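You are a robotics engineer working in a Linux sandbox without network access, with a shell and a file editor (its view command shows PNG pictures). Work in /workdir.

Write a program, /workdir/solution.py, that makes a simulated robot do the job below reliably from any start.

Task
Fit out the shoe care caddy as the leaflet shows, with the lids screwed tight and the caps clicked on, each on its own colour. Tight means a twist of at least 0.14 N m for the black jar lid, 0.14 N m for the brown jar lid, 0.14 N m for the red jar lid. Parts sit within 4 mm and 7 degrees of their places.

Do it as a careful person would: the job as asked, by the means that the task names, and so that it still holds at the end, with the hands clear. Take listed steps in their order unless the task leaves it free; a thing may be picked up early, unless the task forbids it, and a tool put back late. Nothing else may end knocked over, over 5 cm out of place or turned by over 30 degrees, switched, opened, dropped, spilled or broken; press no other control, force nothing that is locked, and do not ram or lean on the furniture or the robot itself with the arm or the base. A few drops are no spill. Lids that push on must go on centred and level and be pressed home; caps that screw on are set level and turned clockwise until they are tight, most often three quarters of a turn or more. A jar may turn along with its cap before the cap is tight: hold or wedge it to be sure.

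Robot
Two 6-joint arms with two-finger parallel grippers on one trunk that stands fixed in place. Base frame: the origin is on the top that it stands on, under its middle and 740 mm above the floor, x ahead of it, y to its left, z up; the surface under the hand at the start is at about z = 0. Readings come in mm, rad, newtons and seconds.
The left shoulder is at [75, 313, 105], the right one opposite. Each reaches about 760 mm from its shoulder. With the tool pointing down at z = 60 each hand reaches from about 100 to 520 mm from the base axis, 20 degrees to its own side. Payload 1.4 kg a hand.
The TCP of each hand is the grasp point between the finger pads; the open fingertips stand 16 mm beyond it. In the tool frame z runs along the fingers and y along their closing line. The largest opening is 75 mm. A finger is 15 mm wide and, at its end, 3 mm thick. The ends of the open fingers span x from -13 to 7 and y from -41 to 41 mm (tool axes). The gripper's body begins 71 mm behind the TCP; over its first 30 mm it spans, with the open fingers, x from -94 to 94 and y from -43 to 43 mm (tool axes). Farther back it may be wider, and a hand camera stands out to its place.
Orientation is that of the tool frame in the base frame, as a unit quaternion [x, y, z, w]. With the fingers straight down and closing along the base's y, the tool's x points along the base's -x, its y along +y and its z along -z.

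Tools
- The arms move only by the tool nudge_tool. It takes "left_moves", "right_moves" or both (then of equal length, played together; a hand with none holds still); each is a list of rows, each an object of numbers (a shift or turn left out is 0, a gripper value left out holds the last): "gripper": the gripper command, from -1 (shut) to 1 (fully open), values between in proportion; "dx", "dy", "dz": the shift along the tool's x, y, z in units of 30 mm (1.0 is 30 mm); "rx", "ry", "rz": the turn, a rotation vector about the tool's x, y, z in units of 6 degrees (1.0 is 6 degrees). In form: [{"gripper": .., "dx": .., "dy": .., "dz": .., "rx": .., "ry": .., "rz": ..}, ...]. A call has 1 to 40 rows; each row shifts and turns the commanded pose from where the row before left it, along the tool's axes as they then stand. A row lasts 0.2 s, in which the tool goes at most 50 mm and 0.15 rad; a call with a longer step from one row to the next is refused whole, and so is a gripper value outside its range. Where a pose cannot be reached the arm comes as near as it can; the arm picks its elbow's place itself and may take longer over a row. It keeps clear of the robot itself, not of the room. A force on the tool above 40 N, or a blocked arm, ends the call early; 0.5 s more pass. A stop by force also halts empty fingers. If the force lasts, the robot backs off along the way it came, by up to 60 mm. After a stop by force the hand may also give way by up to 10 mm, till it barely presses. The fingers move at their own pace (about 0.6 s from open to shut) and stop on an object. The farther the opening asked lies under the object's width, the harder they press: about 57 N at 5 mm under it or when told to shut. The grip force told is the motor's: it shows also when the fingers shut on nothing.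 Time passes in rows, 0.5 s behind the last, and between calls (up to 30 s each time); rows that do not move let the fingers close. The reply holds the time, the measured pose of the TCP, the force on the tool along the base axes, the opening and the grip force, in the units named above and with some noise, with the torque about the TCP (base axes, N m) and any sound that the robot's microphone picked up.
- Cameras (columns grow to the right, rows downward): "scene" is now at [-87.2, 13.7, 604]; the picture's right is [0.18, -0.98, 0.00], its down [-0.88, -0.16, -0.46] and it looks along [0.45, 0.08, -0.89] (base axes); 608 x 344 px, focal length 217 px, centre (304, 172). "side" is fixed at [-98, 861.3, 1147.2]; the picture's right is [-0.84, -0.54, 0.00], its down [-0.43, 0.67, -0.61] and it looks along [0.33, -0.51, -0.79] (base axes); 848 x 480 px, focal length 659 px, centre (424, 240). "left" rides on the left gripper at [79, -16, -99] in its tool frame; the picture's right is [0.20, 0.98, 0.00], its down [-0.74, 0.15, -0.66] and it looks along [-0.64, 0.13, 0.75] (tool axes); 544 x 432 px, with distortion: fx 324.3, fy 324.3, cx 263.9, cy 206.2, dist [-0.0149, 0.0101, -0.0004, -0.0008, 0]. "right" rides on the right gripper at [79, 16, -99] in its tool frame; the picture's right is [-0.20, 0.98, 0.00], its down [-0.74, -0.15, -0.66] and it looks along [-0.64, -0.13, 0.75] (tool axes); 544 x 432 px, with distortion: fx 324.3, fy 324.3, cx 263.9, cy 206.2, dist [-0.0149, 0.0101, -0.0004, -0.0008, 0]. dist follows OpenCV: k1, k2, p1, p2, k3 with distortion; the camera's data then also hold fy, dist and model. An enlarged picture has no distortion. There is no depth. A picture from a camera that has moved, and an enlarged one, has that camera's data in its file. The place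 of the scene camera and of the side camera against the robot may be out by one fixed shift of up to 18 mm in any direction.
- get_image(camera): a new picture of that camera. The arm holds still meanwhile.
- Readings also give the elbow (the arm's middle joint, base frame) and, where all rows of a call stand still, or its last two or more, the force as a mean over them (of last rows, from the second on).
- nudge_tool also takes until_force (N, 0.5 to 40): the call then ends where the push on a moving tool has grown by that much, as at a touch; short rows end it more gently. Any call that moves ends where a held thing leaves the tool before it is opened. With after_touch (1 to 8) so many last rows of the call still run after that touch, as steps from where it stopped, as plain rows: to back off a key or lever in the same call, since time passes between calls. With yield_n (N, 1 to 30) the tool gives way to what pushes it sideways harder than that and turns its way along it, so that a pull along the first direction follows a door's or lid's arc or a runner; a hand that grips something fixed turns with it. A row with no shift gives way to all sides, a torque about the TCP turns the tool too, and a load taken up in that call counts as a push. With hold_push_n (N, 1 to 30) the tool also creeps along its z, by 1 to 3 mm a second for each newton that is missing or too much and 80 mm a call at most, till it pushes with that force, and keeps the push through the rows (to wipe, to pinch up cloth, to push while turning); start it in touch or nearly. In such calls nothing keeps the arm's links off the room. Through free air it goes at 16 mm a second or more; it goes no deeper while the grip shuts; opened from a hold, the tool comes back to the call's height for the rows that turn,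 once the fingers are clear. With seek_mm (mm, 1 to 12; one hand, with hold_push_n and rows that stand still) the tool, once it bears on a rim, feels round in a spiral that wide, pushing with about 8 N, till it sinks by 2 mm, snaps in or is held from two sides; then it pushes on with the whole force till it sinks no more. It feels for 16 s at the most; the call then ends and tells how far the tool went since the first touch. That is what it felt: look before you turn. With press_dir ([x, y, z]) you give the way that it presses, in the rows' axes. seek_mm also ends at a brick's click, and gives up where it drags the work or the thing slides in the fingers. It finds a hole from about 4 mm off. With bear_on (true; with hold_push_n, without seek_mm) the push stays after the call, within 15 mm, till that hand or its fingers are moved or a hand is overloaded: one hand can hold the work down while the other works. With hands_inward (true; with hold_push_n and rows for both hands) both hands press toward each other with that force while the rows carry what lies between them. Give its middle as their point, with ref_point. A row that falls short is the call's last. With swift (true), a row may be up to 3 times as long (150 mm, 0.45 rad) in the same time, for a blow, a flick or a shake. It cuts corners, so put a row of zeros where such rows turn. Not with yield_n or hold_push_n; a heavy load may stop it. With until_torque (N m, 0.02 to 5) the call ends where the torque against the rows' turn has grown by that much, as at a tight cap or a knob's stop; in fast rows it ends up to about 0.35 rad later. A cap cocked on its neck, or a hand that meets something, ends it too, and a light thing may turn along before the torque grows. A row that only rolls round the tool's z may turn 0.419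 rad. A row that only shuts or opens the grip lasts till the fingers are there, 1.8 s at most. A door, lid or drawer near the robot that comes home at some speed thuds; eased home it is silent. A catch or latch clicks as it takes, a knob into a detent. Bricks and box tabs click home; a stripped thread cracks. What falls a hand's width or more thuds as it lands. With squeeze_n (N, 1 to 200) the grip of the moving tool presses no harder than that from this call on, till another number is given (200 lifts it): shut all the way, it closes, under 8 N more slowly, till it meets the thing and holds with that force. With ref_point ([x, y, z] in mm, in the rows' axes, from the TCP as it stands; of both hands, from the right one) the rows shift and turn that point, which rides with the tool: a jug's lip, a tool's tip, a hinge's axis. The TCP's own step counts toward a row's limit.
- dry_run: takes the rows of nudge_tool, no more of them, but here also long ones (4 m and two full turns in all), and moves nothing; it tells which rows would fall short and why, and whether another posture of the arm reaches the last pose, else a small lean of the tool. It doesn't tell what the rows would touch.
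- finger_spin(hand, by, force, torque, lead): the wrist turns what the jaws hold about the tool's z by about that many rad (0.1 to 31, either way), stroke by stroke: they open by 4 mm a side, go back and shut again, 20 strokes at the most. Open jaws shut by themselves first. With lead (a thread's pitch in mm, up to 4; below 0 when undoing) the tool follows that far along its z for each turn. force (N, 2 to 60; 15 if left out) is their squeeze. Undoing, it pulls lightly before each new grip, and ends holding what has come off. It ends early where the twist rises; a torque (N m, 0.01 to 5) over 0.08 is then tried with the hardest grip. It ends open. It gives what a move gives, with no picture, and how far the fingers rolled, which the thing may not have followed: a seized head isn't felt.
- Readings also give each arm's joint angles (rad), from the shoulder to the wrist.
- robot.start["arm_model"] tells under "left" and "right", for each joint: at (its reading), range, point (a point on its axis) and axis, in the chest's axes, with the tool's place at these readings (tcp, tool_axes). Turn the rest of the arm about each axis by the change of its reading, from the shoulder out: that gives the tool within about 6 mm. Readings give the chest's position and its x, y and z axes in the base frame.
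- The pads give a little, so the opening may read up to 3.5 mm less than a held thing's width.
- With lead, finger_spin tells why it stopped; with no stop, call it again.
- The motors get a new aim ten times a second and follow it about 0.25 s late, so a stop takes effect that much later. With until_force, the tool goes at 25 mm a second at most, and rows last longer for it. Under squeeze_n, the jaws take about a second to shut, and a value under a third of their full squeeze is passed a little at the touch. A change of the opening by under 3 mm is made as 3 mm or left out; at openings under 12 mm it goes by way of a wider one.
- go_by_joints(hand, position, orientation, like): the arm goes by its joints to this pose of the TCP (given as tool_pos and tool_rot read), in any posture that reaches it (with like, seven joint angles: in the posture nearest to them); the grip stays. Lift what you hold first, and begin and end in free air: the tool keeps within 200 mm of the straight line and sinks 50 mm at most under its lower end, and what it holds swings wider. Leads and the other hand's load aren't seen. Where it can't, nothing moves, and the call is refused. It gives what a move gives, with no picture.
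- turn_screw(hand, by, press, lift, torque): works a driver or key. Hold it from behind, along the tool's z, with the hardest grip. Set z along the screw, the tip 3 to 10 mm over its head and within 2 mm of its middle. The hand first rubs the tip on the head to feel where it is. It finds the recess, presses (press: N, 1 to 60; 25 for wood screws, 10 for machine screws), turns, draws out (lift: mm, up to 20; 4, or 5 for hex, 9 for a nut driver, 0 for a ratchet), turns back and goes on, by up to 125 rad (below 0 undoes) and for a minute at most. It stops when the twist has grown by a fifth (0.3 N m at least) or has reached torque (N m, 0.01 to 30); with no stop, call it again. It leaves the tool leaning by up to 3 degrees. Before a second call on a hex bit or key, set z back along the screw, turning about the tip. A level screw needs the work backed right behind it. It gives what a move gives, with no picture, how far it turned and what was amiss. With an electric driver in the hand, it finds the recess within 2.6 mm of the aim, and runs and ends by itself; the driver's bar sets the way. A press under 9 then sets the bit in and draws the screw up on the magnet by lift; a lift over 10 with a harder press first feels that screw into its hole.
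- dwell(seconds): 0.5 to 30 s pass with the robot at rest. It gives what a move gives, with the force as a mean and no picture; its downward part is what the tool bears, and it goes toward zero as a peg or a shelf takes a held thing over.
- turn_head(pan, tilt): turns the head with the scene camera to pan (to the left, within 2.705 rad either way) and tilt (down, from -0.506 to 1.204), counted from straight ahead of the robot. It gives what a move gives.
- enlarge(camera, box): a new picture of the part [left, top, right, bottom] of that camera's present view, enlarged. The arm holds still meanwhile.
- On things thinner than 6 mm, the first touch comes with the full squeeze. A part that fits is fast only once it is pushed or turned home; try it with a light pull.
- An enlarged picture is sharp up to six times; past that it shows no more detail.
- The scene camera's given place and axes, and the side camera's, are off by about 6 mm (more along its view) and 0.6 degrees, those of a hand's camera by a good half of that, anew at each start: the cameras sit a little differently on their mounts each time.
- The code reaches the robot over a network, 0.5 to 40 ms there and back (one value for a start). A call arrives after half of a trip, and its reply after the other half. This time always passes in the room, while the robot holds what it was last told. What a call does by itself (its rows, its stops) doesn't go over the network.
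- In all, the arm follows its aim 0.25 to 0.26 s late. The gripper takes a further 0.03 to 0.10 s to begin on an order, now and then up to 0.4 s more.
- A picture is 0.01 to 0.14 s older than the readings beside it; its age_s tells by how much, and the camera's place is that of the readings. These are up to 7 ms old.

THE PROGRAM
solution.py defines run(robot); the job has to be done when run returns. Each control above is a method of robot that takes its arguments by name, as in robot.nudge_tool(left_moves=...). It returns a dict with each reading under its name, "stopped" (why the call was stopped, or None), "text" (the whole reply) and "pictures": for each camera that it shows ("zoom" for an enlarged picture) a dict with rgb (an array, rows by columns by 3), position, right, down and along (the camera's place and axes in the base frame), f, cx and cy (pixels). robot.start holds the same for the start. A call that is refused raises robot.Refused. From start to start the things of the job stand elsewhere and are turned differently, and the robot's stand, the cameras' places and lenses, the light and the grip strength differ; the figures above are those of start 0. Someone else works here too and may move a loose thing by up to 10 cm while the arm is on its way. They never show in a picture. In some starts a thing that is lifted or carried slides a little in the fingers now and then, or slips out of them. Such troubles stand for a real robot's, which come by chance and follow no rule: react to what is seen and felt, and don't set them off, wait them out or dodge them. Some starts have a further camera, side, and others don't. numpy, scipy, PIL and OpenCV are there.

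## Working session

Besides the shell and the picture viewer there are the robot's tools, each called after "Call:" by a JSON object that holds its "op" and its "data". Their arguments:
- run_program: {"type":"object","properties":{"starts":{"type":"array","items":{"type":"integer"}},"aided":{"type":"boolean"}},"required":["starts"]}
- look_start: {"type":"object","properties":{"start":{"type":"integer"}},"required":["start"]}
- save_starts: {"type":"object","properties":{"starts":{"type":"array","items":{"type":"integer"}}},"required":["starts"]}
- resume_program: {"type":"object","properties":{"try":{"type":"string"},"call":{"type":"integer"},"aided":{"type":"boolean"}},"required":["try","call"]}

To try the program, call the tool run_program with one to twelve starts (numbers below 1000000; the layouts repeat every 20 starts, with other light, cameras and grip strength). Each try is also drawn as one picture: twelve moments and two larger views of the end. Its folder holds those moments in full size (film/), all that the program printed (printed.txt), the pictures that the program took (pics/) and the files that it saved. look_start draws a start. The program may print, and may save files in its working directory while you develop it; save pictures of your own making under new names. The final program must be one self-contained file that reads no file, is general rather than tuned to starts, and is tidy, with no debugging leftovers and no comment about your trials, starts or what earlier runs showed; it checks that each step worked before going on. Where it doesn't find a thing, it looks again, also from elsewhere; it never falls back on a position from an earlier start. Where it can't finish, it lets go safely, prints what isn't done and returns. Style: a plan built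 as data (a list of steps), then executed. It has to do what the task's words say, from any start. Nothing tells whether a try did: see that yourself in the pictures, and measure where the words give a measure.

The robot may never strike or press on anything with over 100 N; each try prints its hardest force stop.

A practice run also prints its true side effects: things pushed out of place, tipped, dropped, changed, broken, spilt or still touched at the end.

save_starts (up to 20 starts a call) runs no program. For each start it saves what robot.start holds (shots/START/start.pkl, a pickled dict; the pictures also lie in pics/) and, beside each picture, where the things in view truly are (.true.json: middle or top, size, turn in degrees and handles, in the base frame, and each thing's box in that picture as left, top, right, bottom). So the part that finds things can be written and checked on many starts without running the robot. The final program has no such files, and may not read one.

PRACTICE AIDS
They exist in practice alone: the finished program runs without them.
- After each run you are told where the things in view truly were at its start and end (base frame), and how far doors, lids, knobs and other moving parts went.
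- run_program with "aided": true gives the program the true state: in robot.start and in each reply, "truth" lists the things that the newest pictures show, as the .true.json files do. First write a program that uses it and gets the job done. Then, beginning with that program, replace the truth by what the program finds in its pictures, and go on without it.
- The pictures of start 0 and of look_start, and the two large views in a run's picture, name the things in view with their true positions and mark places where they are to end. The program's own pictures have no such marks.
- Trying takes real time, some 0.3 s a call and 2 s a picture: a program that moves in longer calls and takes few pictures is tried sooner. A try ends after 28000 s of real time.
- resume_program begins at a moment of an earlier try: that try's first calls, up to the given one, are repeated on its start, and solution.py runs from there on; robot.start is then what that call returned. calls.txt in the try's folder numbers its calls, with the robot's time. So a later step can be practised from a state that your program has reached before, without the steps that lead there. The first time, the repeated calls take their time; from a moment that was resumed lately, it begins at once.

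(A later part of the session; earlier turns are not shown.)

```bash
cd /workdir/dev; cat belief.py parts.py
```

```text
from models import *
from scipy.linalg import block_diag

# ------------------------------------------------------------------ belief
# The arms' readings, the cameras' places and the things' poses are all a little
# wrong.  One extended Kalman filter corrects them together from the pictures.


def spread_of(shift, turn):
    """Covariance of a twist from its standard deviations in mm and degrees."""
    return np.diag(np.square(np.r_[np.broadcast_to(shift, 3), deg(np.broadcast_to(turn, 3))]))


class Belief:
    def __init__(self):
        self.cover, self.members = np.zeros((0, 0)), []

    def enrol(self, member, cover):
        member.slot = slice(len(self.cover), len(self.cover) + len(cover))
        self.cover = block_diag(self.cover, cover)
        self.members.append(member)

    def redefine(self, slot, jacobian, noise):
        """The error in slot becomes a linear function of all errors, plus noise."""
        rows = jacobian @ self.cover
        self.cover[slot, :], self.cover[:, slot] = rows, rows.T
        self.cover[slot, slot] = rows @ jacobian.T + noise

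    def relative(self, viewer, thing):
        """The thing's pose seen from the viewer, with the Jacobian and covariance of its twist."""
        (eye, eye_jacobian), (frame, jacobian) = viewer.where(), thing.where()
        jacobian = jacobian - adjoint(inv(frame) @ eye) @ eye_jacobian
        return inv(eye) @ frame, jacobian, jacobian @ self.cover @ jacobian.T + spread_of(0.02, 0.005)

    def absorb(self, camera, thing, fitted, information, floor):
        """Take in a pose fitted in a picture; floor is the error that no picture gets rid of."""
        expected, _, spread = self.relative(camera, thing)
        pull = np.linalg.solve(spread, twist_of(expected, fitted))
        damping = np.linalg.inv(np.eye(6) + information @ floor)
        weight, total = damping @ information, np.zeros(len(self.cover))
        for _ in range(3):
            expected, jacobian, spread = self.relative(camera, thing)
            gain = self.cover @ jacobian.T @ np.linalg.inv(np.eye(6) + weight @ spread)
            step = gain @ (weight @ (twist_of(expected, fitted) + jacobian @ total) + damping @ pull) - total
            for member in self.members:
                member.correct(step[member.slot])
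            total += step
        self.cover -= gain @ weight @ jacobian @ self.cover
        self.cover = (self.cover + self.cover.T) / 2


class Node:
    """An uncertain pose, in the room or riding on a parent."""

    def __init__(self, belief, local, spread, parent=None):
        self.belief, self.local, self.parent = belief, local, parent
        belief.enrol(self, spread)

    @property
    def frame(self):
        return self.local if self.parent is None else self.parent.frame @ self.local

    def where(self):
        """The pose in the room, and how its twist depends on all errors."""
        jacobian = np.zeros((6, len(self.belief.cover)))
        jacobian[:, self.slot] = np.eye(6)
        if self.parent is None:
            return self.local, jacobian
        base, base_jacobian = self.parent.where()
        return base @ self.local, jacobian + adjoint(inv(self.local)) @ base_jacobian

    def correct(self, step):
        self.local = nudged(self.local, step)

    def loosen(self, spread):
        self.belief.cover[self.slot, self.slot] += spread

    def put(self, local, spread, parent=None):
        """Forget the pose and begin anew."""
        self.local, self.parent = local, parent
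        self.belief.redefine(self.slot, np.zeros((6, len(self.belief.cover))), spread)

    def let_go(self, spread):
        """Stay in the room at the present pose."""
        frame, jacobian = self.where()
        self.belief.redefine(self.slot, jacobian, spread)
        self.local, self.parent = frame, None


class Thing(Node):
    def __init__(self, belief, name, shape):
        super().__init__(belief, np.eye(4), np.zeros((6, 6)))
        self.name, self.shape, self.known = name, shape, False


class Arm:
    """An arm's readings, and a model of how far they are from the truth: an offset
    of each joint, the sag of three joints, and a rest that changes as it moves."""

    REST = spread_of(0.7, 0.15)
    MOUNT = {"left": (-0.59897, -0.48817, 1.30398), "right": (-0.51452, -0.63244, 1.6899)}

    def __init__(self, belief, hand):
        self.belief, self.hand = belief, hand
        self.errors, self.q, self.reading, self.opening, self.load = np.zeros(15), None, None, 75.0, None
        belief.enrol(self, block_diag(np.diag(deg([3, 3, 3, 3, 3, 4.5, 0.5, 0.5, 0.5]) ** 2), self.REST))
        mount = pose([79.1, -16.4 * SIDE[hand], -98.9], expm(self.MOUNT[hand]))
        self.camera = Node(belief, mount, spread_of([2.5, 2.5, 4.5], 0.3), self)

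    def read(self, reply):
        hand, before = self.hand, self.q
        self.reading = pose(reply[hand + "_tool_pos"], Rotation.from_quat(reply[hand + "_tool_rot"]).as_matrix())
        self.opening, self.force = reply[hand + "_grip_width"], np.array(reply[hand + "_force"])
        self.moment = np.array(reply[hand + "_moment"])
        self.q = inverse(hand, self.reading)
        if self.q is None:
            self.q = joints_of(hand, reply[hand + "_joint angles"])
        moved = 0.0 if before is None else np.linalg.norm(self.q - before)
        if moved > 0.003:
            keep, rest = 0.985 * np.exp(-moved / 1.2), slice(self.slot.start + 9, self.slot.stop)
            jacobian = keep * np.eye(len(self.belief.cover))[rest]
            self.belief.redefine(rest, jacobian, (1 - keep ** 2) * self.REST)
            self.errors[9:] *= keep

    def bends(self, q):
        """How the true joint angles depend on the offsets and sags."""
        upper, fore, hand = np.sin(q[1]), np.sin(q[1] + q[2] - FORE_BEND), np.sin(q[1] + q[2] + q[3])
        levers = [upper + 0.7 * fore + 0.2 * hand, fore + 0.3 * hand, hand]
        return np.c_[np.eye(6), np.eye(6)[:, 1:4] * levers]

    def actual(self, q):
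        return q + self.bends(q) @ self.errors[:9]

    def tool_at(self, q):
        return nudged(forward(self.hand, self.actual(q)), self.errors[9:])

    def joints_for(self, tool):
        """The readings at which the tool truly has this pose, or None."""
        actual = inverse(self.hand, nudged(tool, -self.errors[9:]))
        if actual is None:
            return None
        return actual - self.bends(actual - self.errors[:6]) @ self.errors[:9]

    @property
    def frame(self):
        return self.tool_at(self.q)

    def where(self):
        frame = self.frame
        _, points, spins = chain(self.hand, self.actual(self.q))
        by_joint = np.vstack([(np.cross(spins, frame[:3, 3] - points) @ frame[:3, :3]).T, (spins @ frame[:3, :3]).T])
        jacobian = np.zeros((6, len(self.belief.cover)))
        jacobian[:, self.slot] = np.c_[by_joint @ self.bends(self.q), np.eye(6)]
        return frame, jacobian

    def correct(self, step):
        self.errors += step
from belief import *

# ------------------------------------------------------------------- parts

PAD = np.array([-2.0, 0.0, 8.0])  # the middle of the finger pads, in the tool's frame


@dataclass(frozen=True)
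class Kind:
    build: object  # makes the shape
    width: float  # between the fingers
    spots: tuple  # (x, z) where the pads may take it, the best first
    depth: float  # how far it goes into or onto its seat
    squeeze: float = 200.0
    round: bool = True


DIVIDER = Kind(divider_shape, 6.0, ((15, 29), (-15, 29), (45, 29), (-45, 29)), 44.0, round=False)
PANEL = Kind(panel_shape, 6.0, ((0, 104), (62, 84), (-62, 84), (85, 58), (-85, 58)), 44.0, round=False)
HORN = Kind(horn_shape, 4.0, ((0, 90),), 30.3, round=False)
JAR = Kind(jar_shape, 50.0, ((0, 27),), 11.6)
LID = Kind(lid_shape, 52.4, ((0, 10.5), (0, 12.5)), 11.0)
BOTTLE = Kind(bottle_shape, 30.0, ((0, 60), (0, 45)), 19.6)
CAP = Kind(cap_shape, 29.8, ((0, 14), (0, 17)), 19.0)
DAUBER = Kind(dauber_shape, 25.0, ((0, 96),), 31.6)


@dataclass(frozen=True)
class Step:
    """One line of the leaflet: a part, what it goes on, and where on that."""
    name: str
    kind: Kind
    colour: str
    base: str
    seat: tuple  # x, y, z and turn (degrees) in the base's frame
    action: str = "insert"
    racked: tuple = None  # x and y of its holder on the rack


PLAN = [
    Step("first divider", DIVIDER, None, "caddy", (-47.5, 0, FLOOR, 90), racked=(0, -55)),
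    Step("second divider", DIVIDER, None, "caddy", (47.5, 0, FLOOR, 90), racked=(0, -110)),
    Step("handle panel", PANEL, None, "caddy", (0, 0, FLOOR, 0), racked=(0, 0)),
    Step("black jar", JAR, "black", "caddy", (-95, -45, FLOOR, 0)),
    Step("brown jar", JAR, "brown", "caddy", (0, -45, FLOOR, 0)),
    Step("red jar", JAR, "red", "caddy", (95, -45, FLOOR, 0)),
    Step("black lid", LID, "black", "black jar", (0, 0, 35, 0), "screw"),
    Step("brown lid", LID, "brown", "brown jar", (0, 0, 35, 0), "screw"),
    Step("red lid", LID, "red", "red jar", (0, 0, 35, 0), "screw"),
    Step("white bottle", BOTTLE, "white", "caddy", (-76, 49, FLOOR, 0)),
    Step("blue bottle", BOTTLE, "blue", "caddy", (114, 49, FLOOR, 0)),
    Step("white cap", CAP, "white", "white bottle", (0, 0, 74, 0), "click"),
    Step("blue cap", CAP, "blue", "blue bottle", (0, 0, 74, 0), "click"),
    Step("black dauber", DAUBER, "black", "caddy", (-117, 49, FLOOR, 0), racked=(-35, -177)),
    Step("brown dauber", DAUBER, "brown", "caddy", (-22, 49, FLOOR, 0), racked=(35, -177)),
    Step("red dauber", DAUBER, "red", "caddy", (73, 49, FLOOR, 0), racked=(-105, -177)),
    Step("shoe horn", HORN, None, "caddy", (20, 49, FLOOR, 0), racked=(100, -177)),
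]


class Part(Thing):
    def __init__(self, belief, step):
        kind = step.kind
        super().__init__(belief, step.name, kind.build(PAINT[step.colour]) if step.colour else kind.build())
        self.step, self.kind, self.done = step, kind, False
        self.seat = pose(step.seat[:3], rot("z", deg(step.seat[3])))
        sides = np.vstack([self.shape.edges(np.array(eye))[0] for eye in ((FAR, 0, 0), (0, FAR, 0))])
        self.skin = sides[np.unique((sides // 7).astype(int), axis=0, return_index=True)[1]]

    def spread(self, shift, turn):
        """As spread_of; a round part's turn about its own axis is of no interest."""
        return spread_of(shift, np.broadcast_to(turn, 3) * [1, 1, 0.01 if self.kind.round else 1])

    def resting(self, xy, axes, level):
        """The pose with these axes whose middle is over xy and that touches the level."""
        lowest = (np.vstack(self.shape.corners) @ axes[2]).min()
        return pose([*(xy - (axes @ self.shape.middle)[:2]), level - lowest], axes)

    def attitudes(self):
        """The ways it can stand or lie on a flat top, the likeliest first."""
        turns = [rot("z", a) for a in np.arange(0, 2 * np.pi, deg(15))]
        lying = [turn @ rot("x", np.pi / 2) for turn in turns]
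        if not self.kind.round:
            return [turns[:12], lying]
        return [[np.eye(3)], lying, [rot("x", np.pi)]]
```

```bash
cd /workdir/dev; cat planning.py p1.py basic.py
```

```text
from parts import *

# ---------------------------------------------------------------- planning

ROOM = 2.0  # the least clearance at a grasp
LEEWAY = 16.0  # the least clearance on the way
STAND = Shape(tubes=[(0, 0, 0, 55, 0, 70, DARK), (-20, 0, 0, 45, 70, 300, DARK), (-60, 0, 0, 60, 300, 600, DARK)],
              vague=[(box(15, 105, s * 195, s * 405, 0, 10), DARK) for s in BOTH], step=FAR)


@lru_cache(maxsize=None)
def gripper_skin(opening):
    """Points on the fingers and balls that fill the gripper: x, y, z and radius."""
    balls = [(x, y, -83, 12) for x in (-82, -63, -44, -25, -6) for y in (-33, -11, 11, 33)]
    balls += [(-44, 0, z, 36) for z in (-118, -150)] + [(x, 0, -110, 14) for x in (5, 30, 55)] + [(79, 0, -104, 30)]
    for z in np.linspace(FINGER[0, 0], FINGER[-1, 0], 14):
        x0, x1, inner, outer = (np.interp(-z, -FINGER[:, 0], column) for column in FINGER.T[1:])
        for s in BOTH:
            balls += [(x, s * (opening / 2 + outer), z, 0) for x in np.linspace(x0, x1, int((x1 - x0) / 9) + 2)]
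            balls += [(x, s * (opening / 2 + inner), z, 0) for x in (x0, x1)]
    return np.array(balls, float)


def arm_skin(arm, q, opening, load=None):
    """The balls that fill the arm at these readings; load is a part and its pose in the hand."""
    tool, points, spins = chain(arm.hand, arm.actual(q))
    hand = gripper_skin(round(opening))
    elbow, knuckle, wrist = points[2:5]
    balls = [np.c_[apply(tool, hand[:, :3]), hand[:, 3]],
             np.c_[[wrist, wrist + 55 * spins[4], knuckle, 0.7 * knuckle + 0.3 * elbow], [42, 38, 50, 42]]]
    if load:
        balls.append(np.c_[apply(tool @ load[1], load[0].skin), np.zeros(len(load[0].skin))])
    return np.vstack(balls)


def clearances(balls, bodies):
    """The gap between the balls and the table, and each body that is near them."""
    gaps = [(balls[:, 2] - balls[:, 3]).min()]
    for shape, frame in bodies:
        local = (balls[:, :3] - frame[:3, 3]) @ frame[:3, :3]
        near = np.maximum(shape.low - local, local - shape.high).max(1) < balls[:, 3] + 25
        if near.any():
            gaps.append((shape.distance(local[near]) - balls[near, 3]).min())
    return np.array(gaps)


def awkwardness(q):
    """A cost for joint angles; infinite when they are out of reach."""
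    if slack(q) < 0.03:
        return np.inf
    return 2 * np.exp(-slack(q) / 0.08) + 4 * np.exp(-(q[2] - LOW[2]) / 0.25) + 0.4 * q[4] ** 2 + 0.1 * q[5] ** 2


@dataclass
class Stance:
    """Where the tool is as it takes or sets down a part, and the ways there."""
    rest: np.ndarray  # the part's pose
    tool: np.ndarray
    back: np.ndarray  # the open hand, drawn back
    lifted: np.ndarray  # the hand with the part lifted clear
    cost: float
    sweep: float = 0.0  # how far the hand can turn a lid from here


@dataclass
class Leg:
    """One carry of a part, from a stance to a stance."""
    arm: Arm
    hold: np.ndarray  # the part's pose in the hand
    source: Stance
    target: Stance
    cost: float


def holds(part, lying):
    """The poses that a part may have in the hand, with their costs, the best first."""
    tilts = range(-170, 181, 10) if lying else range(-20, 51, 10)
    found = [(0.3 * rank + min(((tilt - 15) / 35) ** 2, 1.5), inv(pose([x, 0, z], tool_axes(0, deg(tilt))) @ pose(-PAD)))
             for rank, (x, z) in enumerate(part.kind.spots) for tilt in tilts]
    return sorted(found, key=lambda entry: entry[0])


def twins(part, rest):
    """The poses in which a part looks the same and can be taken with a level grip."""
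    if not part.kind.round:
        return [rest, rest @ pose(rotation=rot("z", np.pi))]
    if abs(rest[2, 2]) > 0.7:
        level, turns = -np.arctan2(rest[1, 0], rest[0, 0]) * np.sign(rest[2, 2]), np.arange(36) * 10
    else:
        level, turns = np.arctan2(rest[2, 1], rest[2, 0]), (0, 180, 12, -12, 168, 192)
    return [rest @ pose(rotation=rot("z", level + deg(turn))) for turn in turns]


def stand_off(part, hold):
    """How far the hand draws back for its fingertips to clear the part."""
    points = apply(hold, part.skin)
    return float(np.clip(32 - points[np.abs(points[:, 0]) < 30, 2].min(), 40, 75))


class Planner:
    """Finds grasps and ways for one part among the bodies around it."""

    def __init__(self, part, bodies):
        self.part, self.bodies = part, [*bodies, (STAND, np.eye(4))]
        self.memory = {}

    def crowding(self, arm, tool, opening, extra=()):
        """A cost for how near the hand comes to other things; infinite when it touches."""
        gaps = clearances(arm_skin(arm, arm.joints_for(tool), opening), [*self.bodies, *extra])
        return np.inf if gaps.min() < ROOM else float(np.sum(4 * np.exp(-gaps / 4)))

    def options(self, arm, hold, rest, rise):
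        """The stances for each twin of the pose, with only the cost of their joint angles."""
        back = pose([0, 0, -stand_off(self.part, hold)])
        for twin in twins(self.part, rest):
            tool = twin @ inv(hold)
            stance = Stance(twin, tool, tool @ back, shifted(tool, rise * UP), np.inf)
            if tool[2, 2] < 0.35:
                stance.cost = awkwardness(arm.joints_for(tool))
            if stance.cost < np.inf:
                stance.cost = max(stance.cost, *(awkwardness(arm.joints_for(t)) for t in (stance.back, stance.lifted)))
            yield stance

    def stance(self, arm, hold, rest, rise, margin, near=None):
        """The best stance at a pose of the part, or None; margin is the fingers' gap
        to the part when open, and near is a pose of the tool to keep close to."""
        options = [s for s in self.options(arm, hold, rest, rise) if s.cost < np.inf]
        for stance in options:
            stance.cost += 0 if near is None else 3 * gap(stance.tool, near)[1]
        best, opening = None, self.part.kind.width + 2 * margin
        for stance in sorted(options, key=lambda s: s.cost):
            if best and stance.cost >= best.cost:
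                break
            stance.cost += self.crowding(arm, stance.tool, opening, [(self.part.shape, stance.rest)])
            if stance.cost < (best.cost if best else np.inf):
                ways = (blend(stance.tool, stance.back, 0.4), stance.back, blend(stance.tool, stance.lifted, 0.5),
                        stance.lifted)
                stance.cost += max(self.crowding(arm, tool, opening) for tool in ways)
            if stance.cost < (best.cost if best else np.inf):
                best = stance
        return best

    def turning_stance(self, arm, hold, rest, rise, margin):
        """The stance from which the hand can turn a lid farthest clockwise, or None."""
        options, opening = list(self.options(arm, hold, rest, rise)), self.part.kind.width + 2 * margin
        for stance in options:
            if stance.cost < np.inf:
                stance.cost += self.crowding(arm, stance.tool, opening)
        best, best_cost = None, np.inf
        for first, stance in enumerate(options):
            for count in range(3, 10):
                costs = [options[first - k].cost for k in range(count + 1)]
                cost = 0.5 * (max(costs) + np.mean(costs)) + 14 / count
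                if cost < best_cost and self.crowding(arm, stance.back, opening) < np.inf:
                    best, best_cost = replace(stance, cost=cost, sweep=deg(10 * count)), cost
        return best

    def leg(self, arms, start, goal, lying=False, bound=np.inf):
        """The best carry between two sites, or None.  A site gives the stance for an arm and a hold."""
        best = None
        for arm in arms:
            for number, (cost, hold) in enumerate(holds(self.part, lying)):
                stances = []
                for site in (goal, start):
                    if cost < bound:
                        key = (site, arm.hand, lying, number)
                        if key not in self.memory:
                            self.memory[key] = site(arm, hold)
                        stances.append(self.memory[key])
                        cost += stances[-1].cost if stances[-1] else np.inf
                if cost < bound and self.way(arm, arm.joints_for(stances[1].lifted), arm.joints_for(stances[0].lifted),
                                             self.part.kind.width, (self.part, hold)):
                    best, bound = Leg(arm, hold, stances[1], stances[0], cost), cost
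        return best

    def ladder(self, arm, q, opening, load):
        """Joint angles that climb from q, tipping the hand outward only as far as it has to."""
        def room(joints):
            return clearances(arm_skin(arm, joints, opening, load), self.bodies).min()

        rungs, rooms = [q], [room(q)]
        for _ in range(16):
            tool = arm.tool_at(rungs[-1])
            pivot = apply(tool, load[1][:3, 3] if load else [0, 0, 16])
            swing, options = rot("z", rungs[-1][0]), []
            for tip, inward in ((0, 0), (4, 0), (0, 8), (8, 0), (4, 8), (12, 0), (8, 12), (0, -8), (8, -8)):
                turn = expm(-deg(tip) * swing[:, 1])
                joints = arm.joints_for(pose(pivot + 14 * UP - inward * swing[:, 0] + turn @ (tool[:3, 3] - pivot),
                                             turn @ tool[:3, :3]))
                if slack(joints) >= min(0.05, slack(rungs[-1])) and joints[2] > min(0.6, rungs[-1][2] - 0.01):
                    options.append((room(joints), joints))
                    if options[-1][0] >= min(rooms[-1] - 0.5, LEEWAY):
                        break
            best = max(options, key=lambda entry: entry[0], default=(-np.inf, None))
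            if best[0] < min(rooms[-1] - 0.5, 4.0):
                break
            rooms.append(best[0])
            rungs.append(best[1])
        return rungs, rooms

    def free(self, arm, a, b, opening, load, leeway):
        count = int(np.abs((b - a) * [500, 500, 400, 280, 220, 160]).max() / 18) + 2
        order = np.argsort(np.arange(1, count) * 0.618 % 1)
        return all(clearances(arm_skin(arm, a + (b - a) * (k + 1) / count, opening, load), self.bodies).min() >= leeway
                   for k in order)

    def way(self, arm, start, goal, opening, load=None):
        """Joint angles to pass from start to goal, or None."""
        (up, up_rooms), (down, down_rooms) = (self.ladder(arm, q, opening, load) for q in (start, goal))
        pairs = [(i, j) for i in range(len(up)) for j in range(len(down)) if min(up_rooms[i], down_rooms[j]) >= LEEWAY]
        pairs.sort(key=lambda pair: sum(pair) + 0.5 * max(pair))
        for i, j in pairs[:40:2] + pairs[40::6] + pairs[-1:]:
            if self.free(arm, up[i], down[j], opening, load, LEEWAY):
                return up[:i + 1] + down[j::-1]
        for i, j in pairs[-1:]:
            high = np.array([(up[i][0] + down[j][0]) / 2, 0.0, 1.3, 0.9, 0.0, (up[i][5] + down[j][5]) / 2])
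            if all(self.free(arm, q, high, opening, load, LEEWAY) for q in (up[i], down[j])):
                return up[:i + 1] + [high] + down[j::-1]
        return None
import sys,json,time,pickle
from planning import *
np.set_printoptions(precision=2,suppress=True,linewidth=170)
LEAF={0:(529,115),1:(525,20),2:(523,60),3:(520,110),4:(514,130),5:(476,110),7:(525,30),8:(522,112),9:(529,125),10:(470,110)}
def scene(st):
    t=json.load(open(f'/workdir/shots/{st}/pics/000_scene.true.json'))['things']
    T={}
    for x in t: T[x['name']+('2' if x['name'] in T else '')]=x
    fr=lambda n:pose(T[n]['centre'][:2]+[T[n]['foot_top_z'][0]],rot('z',deg(T[n]['yaw'])))
    bel=Belief(); arms={h:Arm(bel,h) for h in SIDE}
    th={}
    for n,S,F in [('caddy',caddy_shape(),fr('shoe care caddy')),('rack',rack_shape(),shifted(fr('handle panel'),[0,0,-8]))]:
        th[n]=Thing(bel,n,S); th[n].local=F
    far=max(apply(th['caddy'].local,box(-150,150,-95,95,0,0))[:,0].max()+20,T['handle panel']['centre'][0]+80)
    th['leaf']=Thing(bel,'leaf',leaflet_shape(266)); th['leaf'].local=pose([*LEAF.get(st,(far,T['handle panel']['centre'][1]-320)),0])
    for s in PLAN:
        p=th[s.name]=Part(bel,s)
        if s.racked: p.local=th['rack'].local@pose([*s.racked,8])
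        else:
            k=[n for n in T if n.startswith(s.colour) and n.endswith(s.name.split()[1])]
            p.local=pose(fr(k[0])[:3,3].round()*[1,1,0]+[0,0,8]) if k else pose([T['black polish jar']['centre'][0]+130,T['black polish jar']['centre'][1]-(0 if s.colour=='white' else 50),0])
    return arms,th
if __name__=='__main__':
  for st in eval(sys.argv[1]):
    arms,th=scene(st); out=[];t0=time.time()
    for s in PLAN:
        p=th[s.name]; seat=th[s.base].frame@p.seat
        P=Planner(p,[(t.shape,t.frame) for t in th.values() if t is not p])
        start=lambda arm,hold:P.stance(arm,hold,p.frame,(38 if s.kind in(DAUBER,HORN) else 22) if s.racked else 15,6)
        goal=lambda arm,hold:(P.turning_stance if s.action=='screw' else P.stance)(arm,hold,seat,s.kind.depth+10,3.5)
        leg=P.leg(arms.values(),start,goal); tag=''
        if leg is None:
            tag='*'
            for xy in [(200,-60),(330,-80),(170,-130)]:
                spot=lambda arm,hold,xy=xy:P.stance(arm,hold,pose([*xy,0]),15,6)
                leg=P.leg(arms.values(),spot,goal)
                if leg: break
        if leg:
            h=inv(leg.hold); tilt=np.degrees(np.arctan2(h[0,2],-h[2,2]))
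            out.append(f"{tag}{leg.arm.hand[0]}{tilt:.0f}/{leg.target.cost:.0f}"+(f"s{np.degrees(leg.target.sweep):.0f}" if s.action=='screw' else ''))
        else: out.append('NONE')
        p.local=seat
    print(st,' '.join(f'{o:9s}' for o in out),round(time.time()-t0),flush=True)
import sys, pickle, time, cv2
sys.path.insert(0,'/workdir/dev')
from kin import *
np.set_printoptions(precision=2,suppress=True,linewidth=170)
class Bot:
    def __init__(s, robot):
        s.robot=robot; s.r=robot.start; s.cmd={h:s.tool(h) for h in SIDE}; s.log=[]
    def q(s,h): 
        q=inverse(h,s.tool(h))
        return joints_of(h,s.r[h+'_joint angles'])
    def tool(s,h): return pose(s.r[h+'_tool_pos'],Rotation.from_quat(s.r[h+'_tool_rot']).as_matrix())
    def rows(s,start,path,mm=40,rad=0.13):
        out=[];cur=start
        for T in path:
            d,a=gap(cur,T); n=max(1,int(np.ceil(max(d/mm,a/rad))))
            prev=cur
            for k in range(1,n+1):
                nxt=blend(cur,T,k/n); D=inv(prev)@nxt; v=np.degrees(logm(D))/6; t=D[:3,3]/30
                out.append(dict(dx=float(t[0]),dy=float(t[1]),dz=float(t[2]),rx=float(v[0]),ry=float(v[1]),rz=float(v[2])));prev=nxt
            cur=T
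        return out
    def go(s,paths,grip=None,mm=40,rad=0.13,**kw):
        rows={h:s.rows(s.cmd[h],p,mm,rad) for h,p in paths.items()}
        n=max(len(r) for r in rows.values())
        for h,r in rows.items():
            r+= [dict() for _ in range(n-len(r))]
            if grip is not None: r[0]['gripper']=grip
        for k in range(0,n,40):
            s.r=s.robot.nudge_tool(**{h+'_moves':r[k:k+40] for h,r in rows.items()},**kw)
        for h,p in paths.items():
            s.cmd[h]=p[-1]
            if s.r['stopped'] or 'out of reach' in s.r['text']:
                print('STOP',s.r['stopped'],[l for l in s.r['text'].split('\n') if 'reach' in l]); s.cmd[h]=s.tool(h)
        return s.r
    def jpath(s,h,q1,q0=None):
        if q0 is None:
            q0=inverse(h,s.cmd[h])
        n=1
        while True:
            P=[forward(h,q0+(q1-q0)*k/n) for k in range(n+1)]
            if all(gap(a,b)[0]<40 and gap(a,b)[1]<0.13 for a,b in zip(P,P[1:])): return P[1:]
            n+=1
    def snap(s,cam,box=None,tag=''):
        r=s.robot.get_image(camera=cam) if box is None else s.robot.enlarge(camera=cam,box=box)
        p=dict(r['pictures'][cam if box is None else 'zoom'])
        p['png']=cv2.imencode('.png',p.pop('rgb'))[1]
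        p.update(cam=cam,tag=tag,box=box,read={k:v for k,v in s.r.items() if k not in('pictures','text','arm_model','truth')},cmd=dict(s.cmd),truth=r.get('truth'))
        s.log.append(p); return p
    def dump(s): pickle.dump(s.log,open('log.pkl','wb'))
    def show(s,tag,h):
        r=s.r; print(tag,r['clock'],np.array(r[h+'_tool_pos']),'err',s.tool(h)[:3,3]-s.cmd[h][:3,3],'F',np.array(r[h+'_force']),'M',np.array(r[h+'_moment']),r[h+'_grip_width'],r[h+'_finger_force'],r['stopped'])
def box(p,pt,zoom,W=608,H=344):
    d=np.array(pt)-p['position']; z=d@p['along']; u=p['cx']+p['f']*(d@p['right'])/z; v=p['cy']+p['f']*(d@p['down'])/z
    w=W/2*p['f']/zoom;hh=H/2*p['f']/zoom
    u=np.clip(u,w,W-w);v=np.clip(v,hh,H-hh)
    return [float(u-w),float(v-hh),float(u+w),float(v+hh)]
def hi(h,az,r=300,z=240,t=25):
    return inverse(h,pose([60+r*np.cos(az),300*SIDE[h]+r*np.sin(az),z],tool_axes(az,deg(t))))
def things(r):
    t=r['truth']; t=t['things'] if isinstance(t,dict) else t
    out={}
    for x in t: out[x['name']+('2' if x['name'] in out else '')]=x
    return out
def park(b):
    P={}
    for h in SIDE:
        q0=inverse(h,b.cmd[h]); q1=hi(h,q0[0]); q2=hi(h,SIDE[h]*deg(95),r=400,z=230,t=25)
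        P[h]=b.jpath(h,q1)+b.jpath(h,q2,q1)
    b.go(P)
```

```bash
cd /workdir/dev; cat mont.py dbg.py h6.py f3.py g6.py; cat ../solution.py; ls ../runs ../runs/005_start0 | head -40; cat ../shots/0/pics/000_scene.true.json | head -c 1500
```

```text
import sys,pickle,cv2,numpy as np
def load(d):
    L=pickle.load(open(f'/workdir/runs/{d}/log.pkl','rb'))
    for p in L: p['rgb']=cv2.imdecode(p['png'],1)
    return L
def montage(ims,cols,path='/workdir/pics/m.png',scale=1.0,labels=None,rgb=True):
    ims=[cv2.resize(i,None,fx=scale,fy=scale,interpolation=cv2.INTER_AREA if scale<1 else cv2.INTER_CUBIC) for i in ims]
    H=max(i.shape[0] for i in ims);W=max(i.shape[1] for i in ims)
    rows=(len(ims)+cols-1)//cols
    out=np.zeros((rows*H,cols*W,3),np.uint8)
    for k,i in enumerate(ims):
        i=np.ascontiguousarray(i[:,:,::-1] if rgb else i)
        if labels is not None: cv2.putText(i,str(labels[k]),(4,18),0,0.55,(0,255,0),2)
        out[k//cols*H:k//cols*H+i.shape[0],k%cols*W:k%cols*W+i.shape[1]]=i
    cv2.imwrite(path,out)
if __name__=='__main__':
    L=load(sys.argv[1]); idx=eval(sys.argv[2])
    montage([L[i]['rgb'] for i in idx],int(sys.argv[3]),scale=float(sys.argv[4]) if len(sys.argv)>4 else 1,labels=[f"{i} {L[i]['tag']}" for i in idx])
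import sys; sys.path.insert(0,'/workdir/dev')
from mont import *
from vision import *
np.set_printoptions(precision=2,suppress=True,linewidth=170)
def overlay(view,bodies,draw=None,scale=2,reach=2,crop=None):
    im=cv2.resize(view.rgb,None,fx=scale,fy=scale,interpolation=cv2.INTER_CUBIC)
    for k,(s,f) in enumerate(bodies):
        if draw is not None and k not in draw: continue
        e=expected_edges(view,s,f,bodies[:k]+bodies[k+1:])
        if len(e[0])==0: continue
        px=view.project(apply(f,e[0])); found,q,_=find_edges(view,f,e,reach)
        for p,ff,qq in zip(px,found,q):
            c=(0,255,0) if qq>0 and abs(ff)<1.2 else (0,160,255) if qq>0 else (255,0,255)
            cv2.circle(im,tuple(np.round(((p+0.5)*scale-0.5)*16).astype(int)),16,c,-1,cv2.LINE_AA,4)
    if crop is not None: im=im[int(crop[1]*scale):int(crop[3]*scale),int(crop[0]*scale):int(crop[2]*scale)]
    return im
def render(view,bodies,k=2):
    u,v=np.meshgrid(np.arange(0,view.size[0],k),np.arange(0,view.size[1],k))
    r=view.rays(np.c_[u.ravel(),v.ravel()]); out=[]
    for i in range(0,len(r),8000): out.append(trace(bodies,view.frame[:3,3],r[i:i+8000])[1])
    return np.vstack(out).reshape(u.shape+(3,)).clip(0,255).astype(np.uint8)
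def tthings(t):
    t=t['things'] if isinstance(t,dict) else t
    out={}
    for x in t: out[x['name']+('2' if x['name'] in out else '')]=x
    return out
def ortho(view,frame,z,x0,x1,y0,y1,res=4):
    X,Y=np.meshgrid(np.arange(x0,x1,1/res),np.arange(y1,y0,-1/res))
    P=apply(frame,np.c_[X.ravel(),Y.ravel(),np.full(X.size,z)])
    return view.sample(view.project(P),view.rgb.astype(np.float32)).reshape(X.shape+(3,)).astype(np.uint8)
from dbg import *
from models import *
import g6,collections
def truth_bodies(T):
    out={}
    for n,t in T.items():
        c=n.split()[0]
        S=(caddy_shape() if 'caddy' in n else divider_shape() if 'divider' in n else panel_shape() if 'panel' in n else horn_shape() if 'horn' in n else
           dauber_shape(PAINT[c]) if 'dauber' in n else lid_shape(PAINT[c]) if 'lid' in n else jar_shape(PAINT[c]) if 'jar' in n else bottle_shape(PAINT[c]))
        if t['tilt']<2: out[n]=(S,pose(t['centre'][:2]+[t['foot_top_z'][0]],rot('z',deg(t['yaw']))))
    out['rack']=(rack_shape(),shifted(out['handle panel'][1],[0,0,-8]))
    return out
if __name__=='__main__':
  C=collections.defaultdict(list)
  def collect(v,B,kind):
    balance(v,list(B.values()))
    for n,(S,F) in B.items():
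        oth=[b for k,b in B.items() if k!=n]
        p,c,m=surface(v,S,F,oth,400); px=v.project(apply(F,p)); k=(m>0)&v.inside(px)
        if k.sum()<100: continue
        s=v.sample(px[k]);c=c[k]
        for u in np.unique(c,axis=0):
            j=(c==u).all(1)
            if j.sum()>12: C[tuple(u.astype(int).tolist()),kind].append(np.median(s[j],0))
  for st in [0,1,2,3,4,5,7,8,9,10]:
    L=load(f'005_start{st}'); cam,T=g6.headcal(L); B=truth_bodies(T)
    for i in (1,2,3): collect(View(L[i],cam),B,'head')
  D=pickle.load(open('g3.pkl','rb'))
  for st in [0,1,4]:
    L=load(f'004_start{st}'); T={}
    for p in L: T.update(tthings(p['truth']))
    B=truth_bodies(T)
    import f3
    for d in D:
        if d['st']==st and d['sh']>0.6: collect(View(L[d['i']],d['cam']),{**B,'g':(gripper_shape(75),d['cam']@inv(f3.MOUNT[d['hand']]))},'hand')
  for k in sorted(C): print(k,len(C[k]),np.median(C[k],0).round(),np.std(np.log(np.array(C[k])+25),0),np.mean(likeness(np.array(C[k]),k[0])).round(2))
from bundle import *
import os
MOUNT={'right':pose([79.1,16.4,-98.9],expm([-0.51452,-0.63244,1.6899])),'left':pose([79.1,-16.4,-98.9],expm([-0.59897,-0.48817,1.30398]))}
DARK=((25,22,24),(25,22,24))
G=dict(z0=16,a0=-6,b0=4.5,t0=2.7,z1=-5,a1=-23,t1=6,z2=-27,a2=-41,t2=13,z3=-47,a3=-70,t3=22,z4=-61,a4=-90,b4=8,w=75,gap=0,sl=1.5)
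def fingers(g):
    S=[]
    for k in range(5):
        z=g[f'z{k}']; b=g['b0']+(g['b4']-g['b0'])*(z-g['z0'])/(g['z4']-g['z0'])
        S.append((z,g[f'a{k}'],b,g[f't{min(k,3)}']))
    B=[([(x,s*(g['w']/2+g['gap']+y),z) for z,a,b,t in S[k:k+2] for x in (a,b) for y in (g['sl']*(g['z0']-z)/77,t)],DARK) for k in range(4) for s in (-1,1)]
    return Shape(B,step=2.5)
RAIL=Shape([(box(-90,4,-66,66,-88,-58),DARK)],step=1000)
if __name__=='__main__':
    data=[];ims=[]
    sp=np.diag([2.5,2.5,2.5,.005,.005,.005])**2
    for st in range(20):
        f=f'/workdir/shots/{st}/start.pkl'
        if not os.path.exists(f): continue
        s=pickle.load(open(f,'rb'))
        for h in SIDE:
            T=pose([0,0,300],DOWN)
            v=View(s['pictures'][h],T@MOUNT[h]); Ad=adjoint(MOUNT[h])
            F,_,sh,n=search(v,fingers(G),T,[(RAIL,T)],Ad@sp@Ad.T)
            data.append([v,F,[(RAIL,F)],Ad@sp@Ad.T,T,h,st])
    G=bundle(fingers,G,'z0 a0 b0 t0 a1 t1 a2 t2 t3 b4 sl'.split(),data,iters=7,reaches=(6,5,4,3,2,2))
    S=fingers(G)
    tw={h:[] for h in SIDE}
    for d in data:
        tw[d[5]].append(twist_of(MOUNT[d[5]],inv(d[1])@d[0].frame)*[1,1,1,57,57,57])
    for h in SIDE: print(h,np.mean(tw[h],0),np.std(tw[h],0))
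    montage([overlay(d[0],[(S,d[1]),(RAIL,d[1])],draw=[0],scale=1.6,crop=[0,110,544,432]) for d in data[:6]],2)
    pickle.dump(G,open('f3.pkl','wb'))

    L=load('006_start8')
    for p in L[:10]:
        h=p['cam'];T=pose([0,0,300],DOWN);v=View(p,T@MOUNT[h]);Ad=adjoint(MOUNT[h]); w=p['read'][h+'_grip_width']
        F,inf,sh,n=search(v,fingers({**G,'w':w}),T,[(RAIL,T)],Ad@sp@Ad.T)
        print(h,w,twist_of(MOUNT[h],inv(F)@v.frame)*[1,1,1,57,57,57],round(sh,2),n)
from dbg import *
import g3
def headcal(L):
    p=L[1];v=View(p);T=tthings(p['truth']);t=T['shoe care caddy']
    F=pose(t['centre'][:2]+[0],rot('z',deg(t['yaw']))); Ad=adjoint(inv(F)@v.frame)
    F2,inf,sh,n=search(v,g3.S,F,[],Ad@np.diag([15,15,15,.007,.007,.007])**2@Ad.T)
    for p in L: T.update(tthings(p['truth']))
    return F@inv(F2)@v.frame,T
def grid(im,x0,z1,res):
    im=im.copy()
    for x in range(-200,200,10):
        u=int((x-x0)*res)
        if 0<=u<im.shape[1]: im[::4,u]=(0,255,255) if x%50 else (255,0,255)
    for z in range(-200,200,10):
        u=int((z1-z)*res)
        if 0<=u<im.shape[0]: im[u,::4]=(0,255,255) if z%50 else (255,0,255)
    return im
if __name__=='__main__':
    L=load('005_start8'); cam,T=headcal(L)
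    def front(name,idx,w,h,off=0):
        t=T[name]; v=View(L[idx],cam)
        F=pose(t['centre'][:2]+[8],rot('z',deg(t['yaw']))@rot('x',np.pi/2))
        return grid(ortho(v,F,off,-w,w,-10,h,5),-w,h,5)
    a=front('handle panel',11,150,125,3); b=front('slotted divider',12,100,125,3); c=front('shoe horn',13,40,125,2)
    def side(name,idx,w,h):
        t=T[name]; v=View(L[idx],cam); d=np.array(t['centre'])-cam[:3,3]
        F=pose(t['centre'][:2]+[8],rot('z',np.arctan2(d[1],d[0])-np.pi/2)@rot('x',np.pi/2))
        return grid(ortho(v,F,0,-w,w,-10,h,5),-w,h,5)
    row=np.hstack([b,c,side('brown dauber',13,22,125),side('white cleaner bottle',7,22,125)])
    montage([a,row],1)
import sys
sys.path.insert(0,'/workdir/dev')
from basic import *
def run(robot):
    b=Bot(robot)
    park(b)
    b.r=robot.turn_head(pan=0.0,tilt=0.75)
    p=b.snap('scene',tag='wide')
    q=inverse('right',pose([190,30,330],tool_axes(deg(75),deg(88))))
    print(q,slack(q))
    for roll in (0,-45,-90,45,90,115):
        q[5]=deg(roll)
        b.go({'right':b.jpath('right',q)})
        b.snap('scene',box(p,apply(forward('right',q),[-20,0,-50]),750),tag=f'r{roll}')
    b.snap('scene',tag='wide')
    b.dump()
../runs:
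002_start1
003_start1
004_start0
004_start1
004_start2
004_start4
005_start0
005_start1
005_start10
005_start2
005_start3
005_start4
005_start5
005_start7
005_start8
005_start9
006_start8
007_start8
008_start8

../runs/005_start0:
calls.txt
film
film.png
log.pkl
pics
printed.txt
solution.py
{"time_s": 0.0, "things": [{"name": "shoe care caddy", "centre": [399.0, 109.0, 25.0], "size": [300.0, 190.0, 50.0], "yaw": 93.0, "tilt": 0, "foot_top_z": [0.0, 50.0], "box": [253, 93, 349, 155]}, {"name": "slotted divider", "centre": [387.0, 433.0, 29.0], "size": [172.0, 6.0, 42.0], "yaw": -90.0, "tilt": 0, "foot_top_z": [8.0, 50.0], "box": [186, 102, 237, 119]}, {"name": "slotted divider", "centre": [332.0, 433.0, 29.0], "size": [172.0, 6.0, 42.0], "yaw": -90.0, "tilt": 0, "foot_top_z": [8.0, 50.0], "box": [179, 114, 232, 131]}, {"name": "handle panel", "centre": [442.0, 433.0, 66.0], "size": [282.0, 6.0, 116.0], "yaw": -90.0, "tilt": 0, "foot_top_z": [8.0, 124.0], "box": [179, 74, 256, 110]}, {"name": "black dauber", "centre": [265.0, 468.0, 64.0], "size": [27.0, 27.0, 112.0], "yaw": -90.0, "tilt": 0, "foot_top_z": [8.0, 120.0], "box": [170, 115, 190, 137]}, {"name": "brown dauber", "centre": [265.0, 398.0, 64.0], "size": [27.0, 27.0, 112.0], "yaw": -90.0, "tilt": 0, "foot_top_z": [8.0, 120.0], "box": [192, 118, 210, 141]}, {"name": "red dauber", "centre": [265.0, 538.0, 64.0], "size": [27.0, 27.0, 112.0], "yaw": -90.0, "tilt": 0, "foot_top_z": [8.0, 120.0]}, {"name": "shoe horn", "centre": [265.0, 333.0, 64.0], "size": [36.0, 4.0, 112.0], "yaw": -90.0, "tilt": 0, "foot_top_z": [8.0, 120.0], "box": [214, 124, 230, 144]}, {"name": "black polish jar", "centre": [362.0, -98.0, 31.0], "size": [50.0, 50.0, 46.0], "yaw": -90.0, "tilt": 0, "foot_top_z": [8.0, 54.0], "box": [354, 
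```

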